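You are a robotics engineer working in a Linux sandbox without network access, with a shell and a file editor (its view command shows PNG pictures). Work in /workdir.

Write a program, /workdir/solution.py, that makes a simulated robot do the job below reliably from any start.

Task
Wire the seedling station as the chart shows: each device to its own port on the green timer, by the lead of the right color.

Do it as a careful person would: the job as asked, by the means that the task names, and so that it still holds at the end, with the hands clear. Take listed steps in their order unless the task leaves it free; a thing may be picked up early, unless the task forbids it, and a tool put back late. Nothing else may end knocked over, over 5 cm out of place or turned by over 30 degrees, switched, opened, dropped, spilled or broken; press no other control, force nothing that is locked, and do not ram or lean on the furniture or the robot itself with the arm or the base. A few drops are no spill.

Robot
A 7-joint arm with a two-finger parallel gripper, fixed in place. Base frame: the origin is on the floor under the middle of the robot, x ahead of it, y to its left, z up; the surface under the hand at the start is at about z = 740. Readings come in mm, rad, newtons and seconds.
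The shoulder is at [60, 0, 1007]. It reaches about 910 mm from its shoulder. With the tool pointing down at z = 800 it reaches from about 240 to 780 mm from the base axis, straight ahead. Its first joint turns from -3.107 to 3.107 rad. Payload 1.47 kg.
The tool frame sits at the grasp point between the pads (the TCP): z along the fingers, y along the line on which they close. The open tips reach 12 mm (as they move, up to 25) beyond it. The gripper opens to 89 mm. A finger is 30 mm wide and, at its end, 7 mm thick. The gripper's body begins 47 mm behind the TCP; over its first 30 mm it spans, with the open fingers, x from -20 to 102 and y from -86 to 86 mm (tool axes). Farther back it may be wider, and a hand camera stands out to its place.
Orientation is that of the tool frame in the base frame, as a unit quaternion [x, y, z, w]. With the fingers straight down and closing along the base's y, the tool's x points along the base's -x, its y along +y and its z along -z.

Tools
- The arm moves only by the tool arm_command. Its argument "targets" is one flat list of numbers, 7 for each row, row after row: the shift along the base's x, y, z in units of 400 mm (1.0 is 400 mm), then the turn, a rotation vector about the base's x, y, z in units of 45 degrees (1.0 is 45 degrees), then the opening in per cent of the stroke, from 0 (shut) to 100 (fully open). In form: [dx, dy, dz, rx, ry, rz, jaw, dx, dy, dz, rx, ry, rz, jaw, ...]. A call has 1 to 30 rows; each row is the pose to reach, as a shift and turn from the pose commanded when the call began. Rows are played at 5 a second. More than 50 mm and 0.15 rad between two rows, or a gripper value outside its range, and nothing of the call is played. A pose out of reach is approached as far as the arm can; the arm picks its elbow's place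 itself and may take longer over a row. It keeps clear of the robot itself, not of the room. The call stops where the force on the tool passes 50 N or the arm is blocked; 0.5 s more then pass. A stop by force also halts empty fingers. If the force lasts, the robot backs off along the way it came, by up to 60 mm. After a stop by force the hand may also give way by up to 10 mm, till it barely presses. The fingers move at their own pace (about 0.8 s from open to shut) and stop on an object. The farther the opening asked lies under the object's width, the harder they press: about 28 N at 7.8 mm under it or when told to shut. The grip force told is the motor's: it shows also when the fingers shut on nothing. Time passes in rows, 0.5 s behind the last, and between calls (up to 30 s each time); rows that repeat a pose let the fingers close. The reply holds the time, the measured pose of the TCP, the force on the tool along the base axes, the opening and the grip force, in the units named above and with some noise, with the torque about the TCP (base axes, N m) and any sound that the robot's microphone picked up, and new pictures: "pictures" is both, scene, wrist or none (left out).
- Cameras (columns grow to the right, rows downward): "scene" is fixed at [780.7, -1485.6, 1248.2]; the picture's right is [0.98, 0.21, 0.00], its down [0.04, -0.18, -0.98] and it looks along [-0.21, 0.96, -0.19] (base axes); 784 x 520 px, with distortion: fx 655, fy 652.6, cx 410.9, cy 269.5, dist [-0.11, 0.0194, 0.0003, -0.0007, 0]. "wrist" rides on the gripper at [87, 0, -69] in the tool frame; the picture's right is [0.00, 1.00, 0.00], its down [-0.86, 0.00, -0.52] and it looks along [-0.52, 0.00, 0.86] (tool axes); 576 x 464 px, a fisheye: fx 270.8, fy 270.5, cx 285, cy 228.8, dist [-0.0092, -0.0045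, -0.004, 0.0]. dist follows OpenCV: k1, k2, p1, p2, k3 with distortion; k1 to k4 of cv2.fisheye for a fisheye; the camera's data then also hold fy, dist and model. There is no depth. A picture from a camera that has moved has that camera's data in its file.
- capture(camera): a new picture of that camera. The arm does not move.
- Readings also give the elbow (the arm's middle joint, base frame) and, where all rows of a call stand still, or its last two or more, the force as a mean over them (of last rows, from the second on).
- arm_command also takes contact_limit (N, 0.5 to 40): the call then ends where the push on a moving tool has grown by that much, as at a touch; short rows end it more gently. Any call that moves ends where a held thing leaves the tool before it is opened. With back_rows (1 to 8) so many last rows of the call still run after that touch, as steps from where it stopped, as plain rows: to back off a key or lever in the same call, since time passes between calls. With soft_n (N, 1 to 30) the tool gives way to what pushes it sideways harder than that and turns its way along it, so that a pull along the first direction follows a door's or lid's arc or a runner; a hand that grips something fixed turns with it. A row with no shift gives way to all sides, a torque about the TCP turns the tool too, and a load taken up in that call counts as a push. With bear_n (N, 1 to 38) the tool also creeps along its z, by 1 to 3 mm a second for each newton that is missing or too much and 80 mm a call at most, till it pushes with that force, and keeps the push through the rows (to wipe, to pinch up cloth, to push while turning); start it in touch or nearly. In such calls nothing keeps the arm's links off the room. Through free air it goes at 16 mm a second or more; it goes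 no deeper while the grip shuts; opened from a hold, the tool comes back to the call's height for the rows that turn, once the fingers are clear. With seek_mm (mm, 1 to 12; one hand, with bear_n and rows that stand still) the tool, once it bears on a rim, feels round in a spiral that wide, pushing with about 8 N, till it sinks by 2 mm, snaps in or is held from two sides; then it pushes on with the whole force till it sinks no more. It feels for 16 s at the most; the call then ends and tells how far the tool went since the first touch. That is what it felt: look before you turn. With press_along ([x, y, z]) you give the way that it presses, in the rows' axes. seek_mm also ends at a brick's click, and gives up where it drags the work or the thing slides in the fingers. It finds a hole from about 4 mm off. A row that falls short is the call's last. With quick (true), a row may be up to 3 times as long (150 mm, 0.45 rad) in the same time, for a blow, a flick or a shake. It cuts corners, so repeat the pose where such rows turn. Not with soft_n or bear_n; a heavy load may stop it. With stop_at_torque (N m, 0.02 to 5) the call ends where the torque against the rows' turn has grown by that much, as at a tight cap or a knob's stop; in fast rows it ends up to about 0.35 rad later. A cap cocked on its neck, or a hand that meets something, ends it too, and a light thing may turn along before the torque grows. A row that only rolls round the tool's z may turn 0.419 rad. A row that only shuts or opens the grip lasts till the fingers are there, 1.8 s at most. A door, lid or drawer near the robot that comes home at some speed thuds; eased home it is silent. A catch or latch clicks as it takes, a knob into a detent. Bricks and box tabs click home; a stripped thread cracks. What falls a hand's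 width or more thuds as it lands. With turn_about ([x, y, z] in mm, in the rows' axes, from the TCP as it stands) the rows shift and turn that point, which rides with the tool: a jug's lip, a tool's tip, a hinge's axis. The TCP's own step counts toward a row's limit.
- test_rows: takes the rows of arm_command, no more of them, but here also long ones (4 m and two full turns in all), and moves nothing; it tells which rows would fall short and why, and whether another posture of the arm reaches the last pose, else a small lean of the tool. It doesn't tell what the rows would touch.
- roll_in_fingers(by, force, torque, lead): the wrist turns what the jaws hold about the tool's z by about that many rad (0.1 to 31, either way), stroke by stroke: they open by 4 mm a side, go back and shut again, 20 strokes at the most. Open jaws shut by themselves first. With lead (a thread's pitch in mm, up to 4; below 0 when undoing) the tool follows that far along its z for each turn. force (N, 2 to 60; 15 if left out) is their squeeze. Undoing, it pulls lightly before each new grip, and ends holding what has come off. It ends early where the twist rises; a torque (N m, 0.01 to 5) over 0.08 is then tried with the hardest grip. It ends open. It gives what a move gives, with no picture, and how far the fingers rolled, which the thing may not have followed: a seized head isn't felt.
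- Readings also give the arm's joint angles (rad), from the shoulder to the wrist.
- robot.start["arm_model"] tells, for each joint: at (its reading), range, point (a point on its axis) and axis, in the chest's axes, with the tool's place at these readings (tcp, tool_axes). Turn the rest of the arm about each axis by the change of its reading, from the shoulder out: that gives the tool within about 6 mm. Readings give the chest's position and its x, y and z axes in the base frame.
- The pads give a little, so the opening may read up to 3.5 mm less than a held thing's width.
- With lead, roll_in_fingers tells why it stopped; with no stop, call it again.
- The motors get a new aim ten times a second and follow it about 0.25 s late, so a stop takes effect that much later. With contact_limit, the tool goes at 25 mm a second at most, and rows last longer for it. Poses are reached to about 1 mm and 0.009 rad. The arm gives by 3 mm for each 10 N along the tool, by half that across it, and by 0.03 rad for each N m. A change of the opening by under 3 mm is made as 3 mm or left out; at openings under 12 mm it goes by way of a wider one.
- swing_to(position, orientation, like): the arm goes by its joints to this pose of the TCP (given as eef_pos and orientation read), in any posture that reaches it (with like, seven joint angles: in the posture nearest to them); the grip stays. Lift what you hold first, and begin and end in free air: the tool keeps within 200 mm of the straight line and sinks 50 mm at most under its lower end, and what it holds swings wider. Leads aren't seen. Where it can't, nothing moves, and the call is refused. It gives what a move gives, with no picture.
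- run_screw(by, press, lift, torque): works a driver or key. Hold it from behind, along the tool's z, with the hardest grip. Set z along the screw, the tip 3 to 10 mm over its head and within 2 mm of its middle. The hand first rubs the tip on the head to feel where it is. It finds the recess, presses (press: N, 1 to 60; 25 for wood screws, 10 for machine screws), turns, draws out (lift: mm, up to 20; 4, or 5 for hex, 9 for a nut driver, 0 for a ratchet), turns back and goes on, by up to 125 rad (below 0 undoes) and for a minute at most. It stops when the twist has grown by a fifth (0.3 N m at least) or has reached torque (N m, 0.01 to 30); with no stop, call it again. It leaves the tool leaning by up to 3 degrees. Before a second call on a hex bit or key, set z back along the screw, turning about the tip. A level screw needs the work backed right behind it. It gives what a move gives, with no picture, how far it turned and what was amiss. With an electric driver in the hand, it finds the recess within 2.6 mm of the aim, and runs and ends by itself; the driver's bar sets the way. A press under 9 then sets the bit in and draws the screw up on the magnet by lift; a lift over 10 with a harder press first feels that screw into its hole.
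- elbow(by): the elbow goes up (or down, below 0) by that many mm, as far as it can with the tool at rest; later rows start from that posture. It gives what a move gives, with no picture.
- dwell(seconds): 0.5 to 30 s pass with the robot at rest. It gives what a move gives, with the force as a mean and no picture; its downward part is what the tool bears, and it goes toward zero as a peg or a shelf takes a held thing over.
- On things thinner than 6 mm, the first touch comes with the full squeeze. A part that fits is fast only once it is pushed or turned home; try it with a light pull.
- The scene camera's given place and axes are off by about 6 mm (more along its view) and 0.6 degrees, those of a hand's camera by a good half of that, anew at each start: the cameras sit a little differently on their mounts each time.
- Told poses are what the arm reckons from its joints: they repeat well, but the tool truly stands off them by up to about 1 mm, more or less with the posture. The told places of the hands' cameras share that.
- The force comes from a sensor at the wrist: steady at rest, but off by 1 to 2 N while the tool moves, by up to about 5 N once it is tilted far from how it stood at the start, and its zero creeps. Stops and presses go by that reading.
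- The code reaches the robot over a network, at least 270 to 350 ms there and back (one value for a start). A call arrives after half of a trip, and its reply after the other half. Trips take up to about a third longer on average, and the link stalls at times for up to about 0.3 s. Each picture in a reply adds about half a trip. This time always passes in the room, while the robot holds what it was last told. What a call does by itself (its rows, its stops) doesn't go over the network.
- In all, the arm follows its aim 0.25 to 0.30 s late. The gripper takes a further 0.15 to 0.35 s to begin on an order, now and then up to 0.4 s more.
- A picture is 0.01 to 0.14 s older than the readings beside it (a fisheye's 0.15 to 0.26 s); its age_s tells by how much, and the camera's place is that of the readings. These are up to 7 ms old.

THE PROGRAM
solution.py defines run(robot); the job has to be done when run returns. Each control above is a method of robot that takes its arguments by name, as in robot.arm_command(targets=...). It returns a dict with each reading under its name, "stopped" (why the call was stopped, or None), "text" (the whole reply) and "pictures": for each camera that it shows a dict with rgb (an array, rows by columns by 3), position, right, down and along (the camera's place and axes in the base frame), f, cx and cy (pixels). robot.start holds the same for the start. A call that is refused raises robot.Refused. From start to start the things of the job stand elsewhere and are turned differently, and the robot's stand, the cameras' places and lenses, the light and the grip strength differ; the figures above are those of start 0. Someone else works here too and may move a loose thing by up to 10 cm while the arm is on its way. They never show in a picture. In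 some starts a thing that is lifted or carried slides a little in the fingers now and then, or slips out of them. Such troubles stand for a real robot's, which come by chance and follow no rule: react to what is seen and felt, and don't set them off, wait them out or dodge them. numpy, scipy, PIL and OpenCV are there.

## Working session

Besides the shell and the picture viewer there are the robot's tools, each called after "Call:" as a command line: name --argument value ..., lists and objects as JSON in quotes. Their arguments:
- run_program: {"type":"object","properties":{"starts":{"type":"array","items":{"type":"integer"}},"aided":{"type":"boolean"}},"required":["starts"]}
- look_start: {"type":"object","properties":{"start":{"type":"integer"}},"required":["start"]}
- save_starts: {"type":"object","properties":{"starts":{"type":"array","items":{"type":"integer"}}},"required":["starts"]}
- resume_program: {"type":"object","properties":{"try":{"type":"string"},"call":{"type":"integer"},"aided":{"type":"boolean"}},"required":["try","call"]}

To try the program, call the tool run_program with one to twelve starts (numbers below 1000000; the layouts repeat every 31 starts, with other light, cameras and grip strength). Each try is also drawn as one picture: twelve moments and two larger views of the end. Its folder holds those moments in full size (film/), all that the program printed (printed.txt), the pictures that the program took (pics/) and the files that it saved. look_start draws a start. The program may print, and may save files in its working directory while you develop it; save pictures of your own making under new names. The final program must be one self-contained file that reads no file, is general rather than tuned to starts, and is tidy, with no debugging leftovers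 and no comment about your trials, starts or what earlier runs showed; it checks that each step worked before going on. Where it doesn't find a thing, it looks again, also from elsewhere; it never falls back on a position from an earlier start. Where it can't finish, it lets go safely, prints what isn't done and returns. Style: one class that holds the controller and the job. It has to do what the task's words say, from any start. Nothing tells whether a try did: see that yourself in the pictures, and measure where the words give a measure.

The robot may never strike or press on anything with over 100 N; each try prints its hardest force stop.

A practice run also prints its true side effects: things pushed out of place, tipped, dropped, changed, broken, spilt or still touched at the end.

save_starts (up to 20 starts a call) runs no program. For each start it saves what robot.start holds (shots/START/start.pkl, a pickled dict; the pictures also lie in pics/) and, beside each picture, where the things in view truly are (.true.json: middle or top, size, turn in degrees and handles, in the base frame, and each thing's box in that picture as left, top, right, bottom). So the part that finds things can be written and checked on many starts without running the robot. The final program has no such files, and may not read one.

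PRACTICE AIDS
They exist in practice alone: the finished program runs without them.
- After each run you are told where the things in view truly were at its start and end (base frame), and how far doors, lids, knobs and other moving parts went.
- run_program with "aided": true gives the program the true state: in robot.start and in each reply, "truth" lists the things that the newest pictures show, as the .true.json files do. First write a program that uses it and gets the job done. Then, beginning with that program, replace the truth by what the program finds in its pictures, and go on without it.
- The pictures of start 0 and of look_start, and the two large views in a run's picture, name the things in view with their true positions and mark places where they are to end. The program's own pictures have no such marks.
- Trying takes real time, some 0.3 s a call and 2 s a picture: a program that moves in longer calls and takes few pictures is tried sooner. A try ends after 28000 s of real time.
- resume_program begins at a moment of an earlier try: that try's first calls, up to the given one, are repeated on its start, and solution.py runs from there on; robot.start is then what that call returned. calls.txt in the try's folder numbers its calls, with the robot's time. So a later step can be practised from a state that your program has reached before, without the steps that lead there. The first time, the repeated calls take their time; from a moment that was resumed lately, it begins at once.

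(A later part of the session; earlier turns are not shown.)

View /workdir/runs/049_start822/film.png

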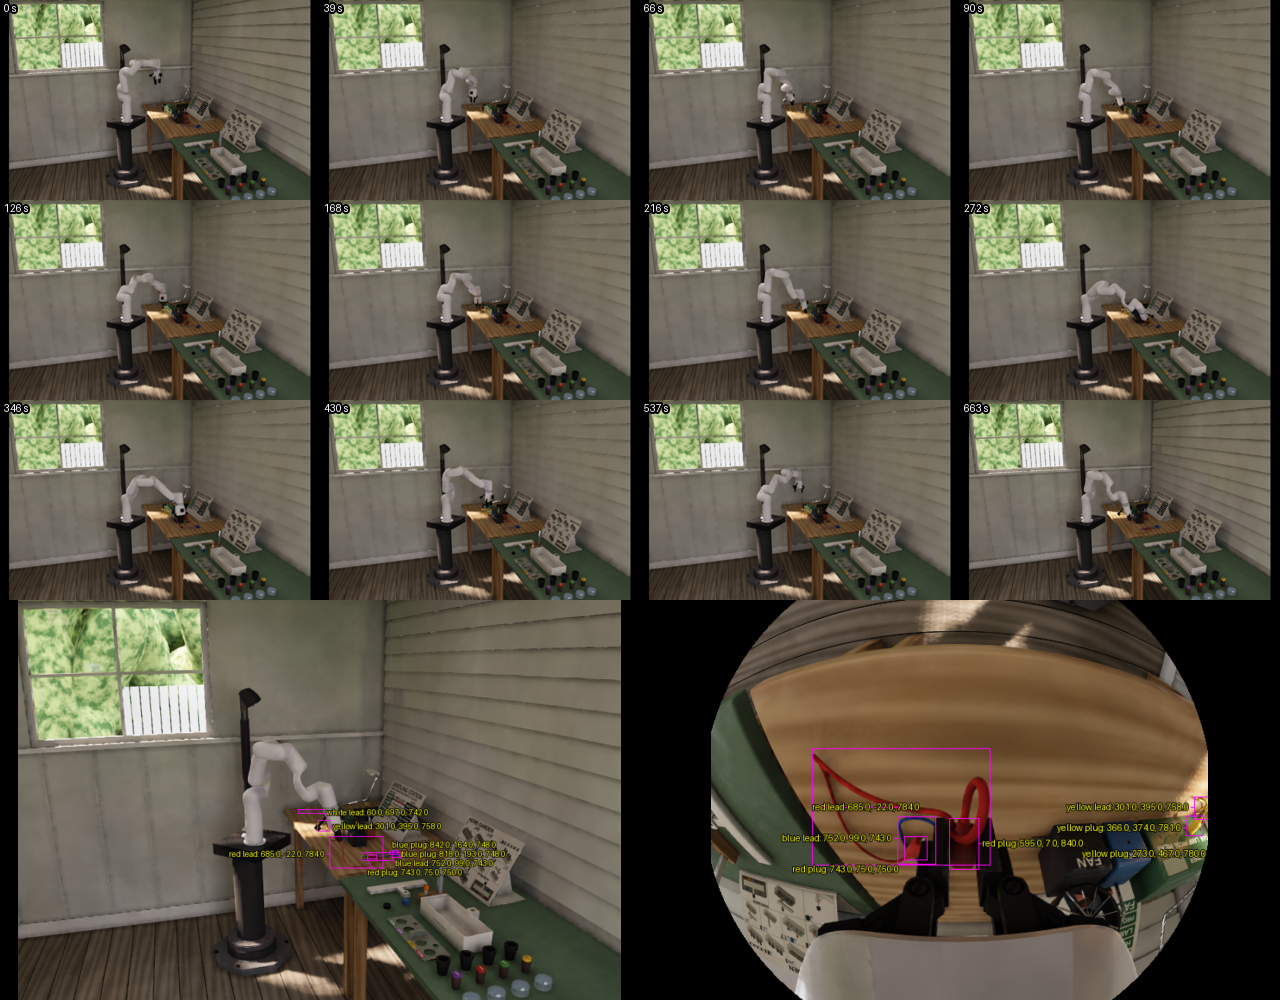

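```bash
cd /workdir && cmp solution.py solution_v14.py && echo same && wc -l solution.py && ls runs | tail -5 && grep -n "#" solution.py | head -60
```

```text
same
1416 solution.py
052_start822
053_start822
054_start822
055_start822
056_start822
24:    # The station: its sockets from left to right, and the wiring on its chart.
30:    PLAY = 2.5           # how far a plug that is home may seem to stand out
33:    # Solids as (u0, u1, v0, v1, h0, h1).
36:        (0, 80, -108, 108, 0, 115),       # timer
37:        (0, 60, 204, 269, 0, 76),         # heat mat controller
38:        (0, 80, 125, 190, 0, 76),         # lamp base
39:        (0, 80, -190, -125, 0, 76),       # probe box
40:        (0, 80, -269, -204, 0, 76),       # fan base
41:        (33, 70, -291, -182, 100, 162),   # fan ring
43:        (102, 184, -197, -115, 0, 72),    # pot
44:        (50, 150, -163, -151, 72, 135),   # probe wire
45:        (48, 110, 150, 165, 76, 190),     # lamp arm
47:        (185, 380, 165, 308, 0, 62),      # seed tray
48:        (26, 54, 269, 290, 0, 7),         # screw tabs
52:    # A lead. Its plug's body, sleeve and first bit of cord as (back, front, half width, heights).
57:    # The robot.
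59:    STAND = np.array([(-200.0, 160, -213, 213, 0, 740)])    # a solid in the base frame
60:    GRIP_DEPTH = 20.5    # from the TCP to a held plug's axis
61:    TIP_DEPTH = 25.0     # from the TCP to the tips, at small openings
64:    SETBACK = 6.0        # from a plug's middle back to where it is held
65:    PIN_REACH = 31.5     # from there to the tip of its pin
66:    HOVER = 60.0         # how far from a grip the hand takes its last look
68:    LANE = -120.0        # u of the free lane in front of the station
69:    INNER_LANE = -70.0   # farther from the table's edge, for a plug that has no other one trailing
74:        self.station = np.zeros(3)       # x, y and yaw in the base frame
75:        self.mount = np.zeros(6)         # correction of the wrist camera's turn and place
78:        self.seated = {}                 # socket: colour of the plug in it
79:        self.pinched = {}                # socket: whether a cord seemed to be in its plug's way
80:        self.cords = {colour: np.zeros((0, 2)) for colour in self.CHART}    # points where a lead showed
81:        self.last_seen = {}              # colour: where its loose end was last
82:        self.plugs = []                  # the loose plugs of the lead in work
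83:        self.failures = []               # grips on it that came to nothing, each with a weight
84:        self.drags = 0                   # how often it has been moved
86:    # ------------------------------------------------------------------ frames
201:    # ------------------------------------------------------------------ room for the hand
255:    # ------------------------------------------------------------------ motion
358:    # ------------------------------------------------------------------ camera
413:    # ------------------------------------------------------------------ the station
559:    # ------------------------------------------------------------------ seeing the leads
763:    # ------------------------------------------------------------------ choosing a grip
912:        # A plug that only its cord can draw out of a corner comes first, while that cord lies in the open.
975:            # A lead is stiff: held near its bend, it moves as a whole, and its plugs close up.
1004:    # ------------------------------------------------------------------ handling
1294:    # ------------------------------------------------------------------ the job
```

Call:
run_program --starts '[836,837,839,840,843,846,850,853,860,862,863,866]' --aided false

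```text
start 836: the program ran to its end; ended at 755 s after 270 calls; force stops 0; side effects: none; picture: runs/057_start836/film.png
truly, at the start (base frame, mm): red lead middle [696.0, 42.0, 742.0]; red plug middle [738.0, 190.0, 748.0], turned -25.0 degrees; red plug middle [782.0, 170.0, 748.0], turned -25.0 degrees; yellow lead middle [249.0, 647.0, 743.0]; yellow plug middle [321.0, 736.0, 748.0], turned -51.0 degrees; yellow plug middle [351.0, 699.0, 748.0], turned -51.0 degrees; blue lead middle [749.0, -56.0, 743.0]; blue plug middle [749.0, 58.0, 748.0], turned -12.0 degrees; blue plug middle [796.0, 48.0, 748.0], turned -12.0 degrees; white lead middle [55.0, 709.0, 742.0]; white plug middle [195.0, 772.0, 748.0], turned -75.0 degrees; white plug middle [208.0, 726.0, 748.0], turned -75.0 degrees
truly, at the end (base frame, mm): red lead middle [347.0, 349.0, 761.0]; red plug middle [288.0, 523.0, 779.0], turned -43.0 degrees; red plug middle [509.0, 301.0, 779.0], turned -47.0 degrees; yellow lead middle [324.0, 355.0, 757.0]; yellow plug middle [437.0, 374.0, 780.0], turned -45.0 degrees; yellow plug middle [344.0, 467.0, 780.0], turned -44.0 degrees; blue lead middle [453.0, 224.0, 760.0]; blue plug middle [565.0, 245.0, 780.0], turned -46.0 degrees; blue plug middle [473.0, 337.0, 780.0], turned -45.0 degrees; white lead middle [422.0, 238.0, 759.0]; white plug middle [623.0, 189.0, 780.0], turned -45.0 degrees; white plug middle [400.0, 411.0, 779.0], turned -45.0 degrees

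start 837: the program ran to its end; ended at 870 s after 305 calls; force stops 0; side effects: none; picture: runs/057_start837/film.png
truly, at the start (base frame, mm): red lead middle [569.0, 125.0, 742.0]; red plug middle [688.0, 222.0, 748.0], turned -42.0 degrees; yellow lead middle [107.0, 658.0, 744.0]; yellow plug middle [202.0, 716.0, 748.0], turned -66.0 degrees; blue lead middle [724.0, 12.0, 743.0]; blue plug middle [732.0, 127.0, 748.0], turned -16.0 degrees; blue plug middle [778.0, 113.0, 748.0], turned -16.0 degrees; white lead middle [18.0, 657.0, 743.0]; white plug middle [95.0, 792.0, 748.0], turned -39.0 degrees; white plug middle [129.0, 761.0, 748.0], turned -40.0 degrees
truly, at the end (base frame, mm): red lead middle [233.0, 379.0, 766.0]; red plug middle [181.0, 559.0, 780.0], turned -44.0 degrees; red plug middle [404.0, 337.0, 780.0], turned -45.0 degrees; yellow lead middle [223.0, 387.0, 763.0]; yellow plug middle [238.0, 503.0, 780.0], turned -45.0 degrees; yellow plug middle [330.0, 410.0, 780.0], turned 135.0 degrees; blue lead middle [346.0, 260.0, 763.0]; blue plug middle [459.0, 281.0, 780.0], turned -46.0 degrees; blue plug middle [367.0, 373.0, 780.0], turned -45.0 degrees; white lead middle [365.0, 332.0, 781.0]; white plug middle [517.0, 224.0, 780.0], turned 135.0 degrees; white plug middle [294.0, 447.0, 780.0], turned 135.0 degrees

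start 839: the program ran to its end; ended at 1148 s after 421 calls; force stops 0; side effects: none; picture: runs/057_start839/film.png
truly, at the start (base frame, mm): red lead middle [459.0, -385.0, 744.0]; red plug middle [579.0, -300.0, 748.0], turned -109.0 degrees; red plug middle [564.0, -346.0, 748.0], turned -109.0 degrees; yellow lead middle [439.0, 241.0, 743.0]; yellow plug middle [545.0, 265.0, 748.0], turned -79.0 degrees; yellow plug middle [554.0, 218.0, 748.0], turned -79.0 degrees; blue lead middle [431.0, -487.0, 743.0]; blue plug middle [546.0, -485.0, 748.0], turned -101.0 degrees; blue plug middle [536.0, -532.0, 748.0], turned -101.0 degrees; white lead middle [478.0, 329.0, 742.0]; white plug middle [626.0, 317.0, 748.0], turned -94.0 degrees; white plug middle [623.0, 269.0, 748.0], turned -94.0 degrees
truly, at the end (base frame, mm): red lead middle [367.0, -11.0, 771.0]; red plug middle [424.0, 167.0, 780.0], turned -90.0 degrees; red plug middle [424.0, -148.0, 780.0], turned -90.0 degrees; yellow lead middle [392.0, 12.0, 757.0]; yellow plug middle [424.0, 87.0, 780.0], turned -90.0 degrees; yellow plug middle [424.0, -44.0, 780.0], turned -90.0 degrees; blue lead middle [328.0, -159.0, 761.0]; blue plug middle [423.0, -227.0, 780.0], turned -91.0 degrees; blue plug middle [423.0, -96.0, 780.0], turned -90.0 degrees; white lead middle [330.0, -145.0, 766.0]; white plug middle [424.0, 8.0, 780.0], turned -89.0 degrees; white plug middle [424.0, -307.0, 780.0], turned -90.0 degrees

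start 840: the program ran to its end; ended at 867 s after 337 calls; force stops 0; side effects: none; picture: runs/057_start840/film.png
truly, at the start (base frame, mm): red lead middle [628.0, 85.0, 743.0]; red plug middle [716.0, 216.0, 748.0], turned -73.0 degrees; red plug middle [730.0, 170.0, 748.0], turned -73.0 degrees; yellow lead middle [218.0, 594.0, 743.0]; yellow plug middle [304.0, 669.0, 748.0], turned -61.0 degrees; yellow plug middle [327.0, 627.0, 748.0], turned -61.0 degrees; blue lead middle [698.0, 20.0, 743.0]; blue plug middle [767.0, 112.0, 748.0], turned -49.0 degrees; blue plug middle [798.0, 75.0, 748.0], turned -49.0 degrees; white lead middle [83.0, 522.0, 742.0]; white plug middle [115.0, 672.0, 748.0], turned -21.0 degrees; white plug middle [160.0, 655.0, 748.0], turned -21.0 degrees
truly, at the end (base frame, mm): red lead middle [316.0, 310.0, 764.0]; red plug middle [252.0, 488.0, 780.0], turned -44.0 degrees; red plug middle [474.0, 266.0, 780.0], turned -47.0 degrees; yellow lead middle [288.0, 330.0, 760.0]; yellow plug middle [401.0, 339.0, 780.0], turned -45.0 degrees; yellow plug middle [309.0, 432.0, 780.0], turned -44.0 degrees; blue lead middle [419.0, 190.0, 759.0]; blue plug middle [531.0, 210.0, 780.0], turned -45.0 degrees; blue plug middle [438.0, 302.0, 780.0], turned -45.0 degrees; white lead middle [388.0, 199.0, 758.0]; white plug middle [586.0, 152.0, 780.0], turned -45.0 degrees; white plug middle [364.0, 375.0, 780.0], turned -45.0 degrees

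start 843: the program ran to its end; ended at 808 s after 312 calls; force stops 0; side effects: none; picture: runs/057_start843/film.png
truly, at the start (base frame, mm): red lead middle [570.0, 164.0, 742.0]; red plug middle [649.0, 300.0, 748.0], turned -51.0 degrees; red plug middle [679.0, 263.0, 748.0], turned -51.0 degrees; yellow lead middle [68.0, 628.0, 742.0]; yellow plug middle [163.0, 694.0, 748.0], turned -71.0 degrees; yellow plug middle [179.0, 649.0, 748.0], turned -71.0 degrees; blue lead middle [643.0, -20.0, 743.0]; blue plug middle [656.0, 94.0, 748.0], turned -19.0 degrees; blue plug middle [701.0, 78.0, 748.0], turned -19.0 degrees; white lead middle [-103.0, 641.0, 742.0]; white plug middle [34.0, 711.0, 748.0], turned -72.0 degrees; white plug middle [49.0, 665.0, 748.0], turned -72.0 degrees
truly, at the end (base frame, mm): red lead middle [184.0, 338.0, 755.0]; red plug middle [368.0, 301.0, 779.0], turned -46.0 degrees; red plug middle [145.0, 523.0, 780.0], turned -44.0 degrees; yellow lead middle [213.0, 350.0, 767.0]; yellow plug middle [203.0, 467.0, 780.0], turned -45.0 degrees; yellow plug middle [295.0, 375.0, 780.0], turned -45.0 degrees; blue lead middle [311.0, 224.0, 759.0]; blue plug middle [424.0, 245.0, 779.0], turned -46.0 degrees; blue plug middle [331.0, 337.0, 780.0], turned -45.0 degrees; white lead middle [287.0, 234.0, 760.0]; white plug middle [481.0, 189.0, 780.0], turned -45.0 degrees; white plug middle [258.0, 411.0, 780.0], turned -45.0 degrees

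start 846: the program ran to its end; ended at 1498 s after 550 calls; force stops 0; side effects: none; picture: runs/057_start846/film.png
truly, at the start (base frame, mm): red lead middle [603.0, 78.0, 799.0]; red plug middle [680.0, 169.0, 750.0], turned -51.0 degrees; red plug middle [712.0, 133.0, 748.0], turned -51.0 degrees; yellow lead middle [174.0, 598.0, 743.0]; yellow plug middle [270.0, 661.0, 748.0], turned -69.0 degrees; yellow plug middle [287.0, 617.0, 748.0], turned -69.0 degrees; blue lead middle [640.0, 42.0, 743.0]; blue plug middle [741.0, 96.0, 748.0], turned -74.0 degrees; blue plug middle [754.0, 50.0, 748.0], turned -74.0 degrees; white lead middle [45.0, 586.0, 742.0]; white plug middle [126.0, 717.0, 748.0], turned -41.0 degrees; white plug middle [162.0, 686.0, 748.0], turned -41.0 degrees
truly, at the end (base frame, mm): red lead middle [292.0, 283.0, 771.0]; red plug middle [217.0, 452.0, 780.0], turned 28.0 degrees; red plug middle [439.0, 231.0, 780.0], turned -45.0 degrees; yellow lead middle [252.0, 284.0, 759.0]; yellow plug middle [366.0, 304.0, 780.0], turned -45.0 degrees; yellow plug middle [273.0, 397.0, 780.0], turned -45.0 degrees; blue lead middle [404.0, 143.0, 764.0]; blue plug middle [495.0, 175.0, 779.0], turned -45.0 degrees; blue plug middle [402.0, 266.0, 779.0], turned -45.0 degrees; white lead middle [358.0, 160.0, 760.0]; white plug middle [552.0, 118.0, 780.0], turned -45.0 degrees; white plug middle [329.0, 341.0, 780.0], turned -45.0 degrees

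start 850: the program ran to its end; ended at 903 s after 345 calls; force stops 0; side effects: none; picture: runs/057_start850/film.png
truly, at the start (base frame, mm): red lead middle [556.0, 61.0, 743.0]; red plug middle [629.0, 197.0, 748.0], turned -38.0 degrees; red plug middle [667.0, 167.0, 748.0], turned -38.0 degrees; yellow lead middle [58.0, 542.0, 743.0]; yellow plug middle [128.0, 632.0, 748.0], turned -50.0 degrees; yellow plug middle [159.0, 595.0, 748.0], turned -50.0 degrees; blue lead middle [657.0, -16.0, 743.0]; blue plug middle [704.0, 88.0, 748.0], turned -36.0 degrees; blue plug middle [743.0, 60.0, 748.0], turned -36.0 degrees; white lead middle [-62.0, 669.0, 742.0]; white plug middle [67.0, 751.0, 748.0], turned -67.0 degrees; white plug middle [86.0, 707.0, 748.0], turned -67.0 degrees
truly, at the end (base frame, mm): red lead middle [223.0, 304.0, 755.0]; red plug middle [404.0, 266.0, 780.0], turned -45.0 degrees; red plug middle [181.0, 488.0, 780.0], turned -44.0 degrees; yellow lead middle [255.0, 322.0, 767.0]; yellow plug middle [238.0, 432.0, 780.0], turned -45.0 degrees; yellow plug middle [331.0, 339.0, 780.0], turned -45.0 degrees; blue lead middle [346.0, 190.0, 759.0]; blue plug middle [460.0, 210.0, 780.0], turned -46.0 degrees; blue plug middle [367.0, 302.0, 780.0], turned -45.0 degrees; white lead middle [332.0, 204.0, 763.0]; white plug middle [517.0, 154.0, 780.0], turned -45.0 degrees; white plug middle [294.0, 376.0, 780.0], turned -45.0 degrees

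start 853: the program ran to its end; ended at 3704 s after 1523 calls; force stops 0; side effects: none; picture: runs/057_start853/film.png
truly, at the start (base frame, mm): red lead middle [611.0, 234.0, 820.0]; red plug middle [687.0, 269.0, 748.0], turned -72.0 degrees; red plug middle [702.0, 224.0, 748.0], turned -72.0 degrees; yellow lead middle [164.0, 568.0, 743.0]; yellow plug middle [207.0, 671.0, 748.0], turned -28.0 degrees; yellow plug middle [249.0, 648.0, 748.0], turned -28.0 degrees; blue lead middle [726.0, 178.0, 743.0]; blue plug middle [834.0, 214.0, 748.0], turned -84.0 degrees; blue plug middle [839.0, 166.0, 748.0], turned -84.0 degrees; white lead middle [60.0, 697.0, 742.0]; white plug middle [174.0, 800.0, 748.0], turned -57.0 degrees; white plug middle [200.0, 760.0, 748.0], turned -57.0 degrees
truly, at the end (base frame, mm): red lead middle [260.0, 340.0, 789.0]; red plug middle [217.0, 524.0, 780.0], turned 135.0 degrees; red plug middle [439.0, 301.0, 780.0], turned -44.0 degrees; yellow lead middle [301.0, 395.0, 757.0]; yellow plug middle [273.0, 467.0, 780.0], turned -45.0 degrees; yellow plug middle [366.0, 375.0, 780.0], turned -45.0 degrees; blue lead middle [378.0, 233.0, 764.0]; blue plug middle [495.0, 245.0, 780.0], turned -46.0 degrees; blue plug middle [402.0, 338.0, 780.0], turned -45.0 degrees; white lead middle [347.0, 237.0, 762.0]; white plug middle [551.0, 189.0, 780.0], turned -47.0 degrees; white plug middle [329.0, 411.0, 780.0], turned -45.0 degrees

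start 860: the program ran to its end; ended at 921 s after 345 calls; force stops 0; side effects: none; picture: runs/057_start860/film.png
truly, at the start (base frame, mm): red lead middle [550.0, 162.0, 743.0]; red plug middle [580.0, 309.0, 748.0], turned -44.0 degrees; red plug middle [615.0, 276.0, 748.0], turned -44.0 degrees; yellow lead middle [85.0, 623.0, 743.0]; yellow plug middle [169.0, 701.0, 748.0], turned -59.0 degrees; yellow plug middle [193.0, 660.0, 748.0], turned -59.0 degrees; blue lead middle [630.0, 92.0, 743.0]; blue plug middle [734.0, 139.0, 748.0], turned -78.0 degrees; blue plug middle [744.0, 92.0, 748.0], turned -78.0 degrees; white lead middle [15.0, 670.0, 742.0]; white plug middle [119.0, 784.0, 748.0], turned -51.0 degrees; white plug middle [149.0, 746.0, 748.0], turned -51.0 degrees
truly, at the end (base frame, mm): red lead middle [185.0, 349.0, 764.0]; red plug middle [146.0, 523.0, 780.0], turned 137.0 degrees; red plug middle [368.0, 301.0, 779.0], turned -47.0 degrees; yellow lead middle [182.0, 355.0, 758.0]; yellow plug middle [295.0, 375.0, 780.0], turned -45.0 degrees; yellow plug middle [203.0, 467.0, 779.0], turned -44.0 degrees; blue lead middle [310.0, 226.0, 760.0]; blue plug middle [424.0, 245.0, 779.0], turned -46.0 degrees; blue plug middle [332.0, 338.0, 780.0], turned -45.0 degrees; white lead middle [294.0, 227.0, 760.0]; white plug middle [481.0, 188.0, 779.0], turned -45.0 degrees; white plug middle [258.0, 410.0, 780.0], turned -44.0 degrees

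start 862: the program ran to its end; ended at 890 s after 333 calls; force stops 0; side effects: none; picture: runs/057_start862/film.png
truly, at the start (base frame, mm): red lead middle [583.0, 104.0, 743.0]; red plug middle [628.0, 250.0, 748.0], turned -50.0 degrees; red plug middle [659.0, 213.0, 748.0], turned -50.0 degrees; yellow lead middle [40.0, 445.0, 742.0]; yellow plug middle [95.0, 545.0, 748.0], turned -41.0 degrees; yellow plug middle [132.0, 514.0, 748.0], turned -41.0 degrees; blue lead middle [591.0, -84.0, 742.0]; blue plug middle [638.0, 21.0, 748.0], turned -37.0 degrees; blue plug middle [676.0, -8.0, 748.0], turned -37.0 degrees; white lead middle [43.0, 729.0, 742.0]; white plug middle [183.0, 792.0, 748.0], turned -75.0 degrees; white plug middle [196.0, 746.0, 748.0], turned -75.0 degrees
truly, at the end (base frame, mm): red lead middle [239.0, 309.0, 764.0]; red plug middle [181.0, 488.0, 780.0], turned -45.0 degrees; red plug middle [403.0, 266.0, 779.0], turned -47.0 degrees; yellow lead middle [218.0, 318.0, 759.0]; yellow plug middle [331.0, 339.0, 780.0], turned -45.0 degrees; yellow plug middle [237.0, 431.0, 780.0], turned -44.0 degrees; blue lead middle [346.0, 190.0, 760.0]; blue plug middle [460.0, 210.0, 780.0], turned -46.0 degrees; blue plug middle [367.0, 302.0, 780.0], turned -45.0 degrees; white lead middle [330.0, 193.0, 760.0]; white plug middle [516.0, 153.0, 780.0], turned -45.0 degrees; white plug middle [294.0, 376.0, 780.0], turned -45.0 degrees; wiring chart middle [613.0, 470.0, 873.0], turned -44.0 degrees

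start 863: the program ran to its end; ended at 904 s after 351 calls; force stops 0; side effects: none; picture: runs/057_start863/film.png
truly, at the start (base frame, mm): red lead middle [618.0, 117.0, 742.0]; red plug middle [674.0, 249.0, 748.0], turned -15.0 degrees; red plug middle [721.0, 236.0, 748.0], turned -15.0 degrees; yellow lead middle [149.0, 609.0, 744.0]; yellow plug middle [184.0, 707.0, 748.0], turned -14.0 degrees; yellow plug middle [230.0, 695.0, 748.0], turned -14.0 degrees; blue lead middle [641.0, 17.0, 743.0]; blue plug middle [685.0, 122.0, 748.0], turned -35.0 degrees; blue plug middle [724.0, 95.0, 748.0], turned -35.0 degrees; white lead middle [-134.0, 617.0, 742.0]; white plug middle [-23.0, 724.0, 748.0], turned -55.0 degrees; white plug middle [4.0, 684.0, 748.0], turned -55.0 degrees
truly, at the end (base frame, mm): red lead middle [189.0, 341.0, 755.0]; red plug middle [369.0, 301.0, 780.0], turned -45.0 degrees; red plug middle [146.0, 524.0, 780.0], turned -45.0 degrees; yellow lead middle [225.0, 402.0, 755.0]; yellow plug middle [203.0, 467.0, 780.0], turned -45.0 degrees; yellow plug middle [295.0, 375.0, 780.0], turned -45.0 degrees; blue lead middle [311.0, 224.0, 759.0]; blue plug middle [424.0, 245.0, 780.0], turned -46.0 degrees; blue plug middle [331.0, 337.0, 780.0], turned -45.0 degrees; white lead middle [297.0, 227.0, 759.0]; white plug middle [481.0, 188.0, 780.0], turned -45.0 degrees; white plug middle [258.0, 411.0, 780.0], turned -44.0 degrees

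start 866: the program ran to its end; ended at 900 s after 357 calls; force stops 0; side effects: none; picture: runs/057_start866/film.png
truly, at the start (base frame, mm): red lead middle [596.0, 196.0, 742.0]; red plug middle [658.0, 340.0, 748.0], turned -41.0 degrees; red plug middle [694.0, 308.0, 748.0], turned -41.0 degrees; yellow lead middle [114.0, 653.0, 743.0]; yellow plug middle [190.0, 739.0, 748.0], turned -54.0 degrees; yellow plug middle [218.0, 700.0, 748.0], turned -54.0 degrees; blue lead middle [688.0, 93.0, 743.0]; blue plug middle [738.0, 196.0, 748.0], turned -38.0 degrees; blue plug middle [776.0, 166.0, 748.0], turned -38.0 degrees; white lead middle [-82.0, 549.0, 741.0]; white plug middle [-19.0, 689.0, 748.0], turned -33.0 degrees; white plug middle [21.0, 662.0, 748.0], turned -33.0 degrees
truly, at the end (base frame, mm): red lead middle [184.0, 338.0, 757.0]; red plug middle [368.0, 301.0, 779.0], turned -46.0 degrees; red plug middle [146.0, 524.0, 780.0], turned -44.0 degrees; yellow lead middle [183.0, 357.0, 756.0]; yellow plug middle [295.0, 375.0, 779.0], turned -45.0 degrees; yellow plug middle [203.0, 467.0, 780.0], turned -45.0 degrees; blue lead middle [311.0, 226.0, 759.0]; blue plug middle [425.0, 245.0, 780.0], turned -45.0 degrees; blue plug middle [332.0, 338.0, 780.0], turned -45.0 degrees; white lead middle [305.0, 233.0, 762.0]; white plug middle [480.0, 188.0, 780.0], turned -46.0 degrees; white plug middle [258.0, 412.0, 780.0], turned -46.0 degrees
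```

```bash
cd /workdir && for d in runs/057*; do echo "== $d: $(cat $d/printed.txt 2>/dev/null | wc -c) bytes"; cat $d/printed.txt 2>/dev/null; done; cat last2.py; python last2.py runs/057*; ls -la v/a.jpg
```

```text
== runs/057_start836: 0 bytes
== runs/057_start837: 0 bytes
== runs/057_start839: 0 bytes
== runs/057_start840: 0 bytes
== runs/057_start843: 0 bytes
== runs/057_start846: 0 bytes
== runs/057_start850: 0 bytes
== runs/057_start853: 0 bytes
== runs/057_start860: 0 bytes
== runs/057_start862: 0 bytes
== runs/057_start863: 0 bytes
== runs/057_start866: 0 bytes
import glob, sys, cv2, numpy as np
rows=[]
for d in sys.argv[1:]:
    fs=sorted(glob.glob(d+'/pics/*wrist*.png'),key=lambda f:int(f.split('/')[-1].split('_')[0]))[-2:]
    im=np.hstack([cv2.imread(f)[:200] for f in fs]); im=cv2.resize(im,None,fx=.66,fy=.66,interpolation=cv2.INTER_AREA)
    cv2.putText(im,d[-3:],(3,125),0,.6,(0,255,255),2); rows.append(im)
h,w=min(r.shape[0] for r in rows),min(r.shape[1] for r in rows); rows=[r[:h,:w] for r in rows]
cv2.imwrite('v/a.jpg',np.vstack([np.hstack(rows[i:i+2]) for i in range(0,len(rows),2)]))
-rw-r--r-- 1 agent agent 402191 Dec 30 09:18 v/a.jpg
```

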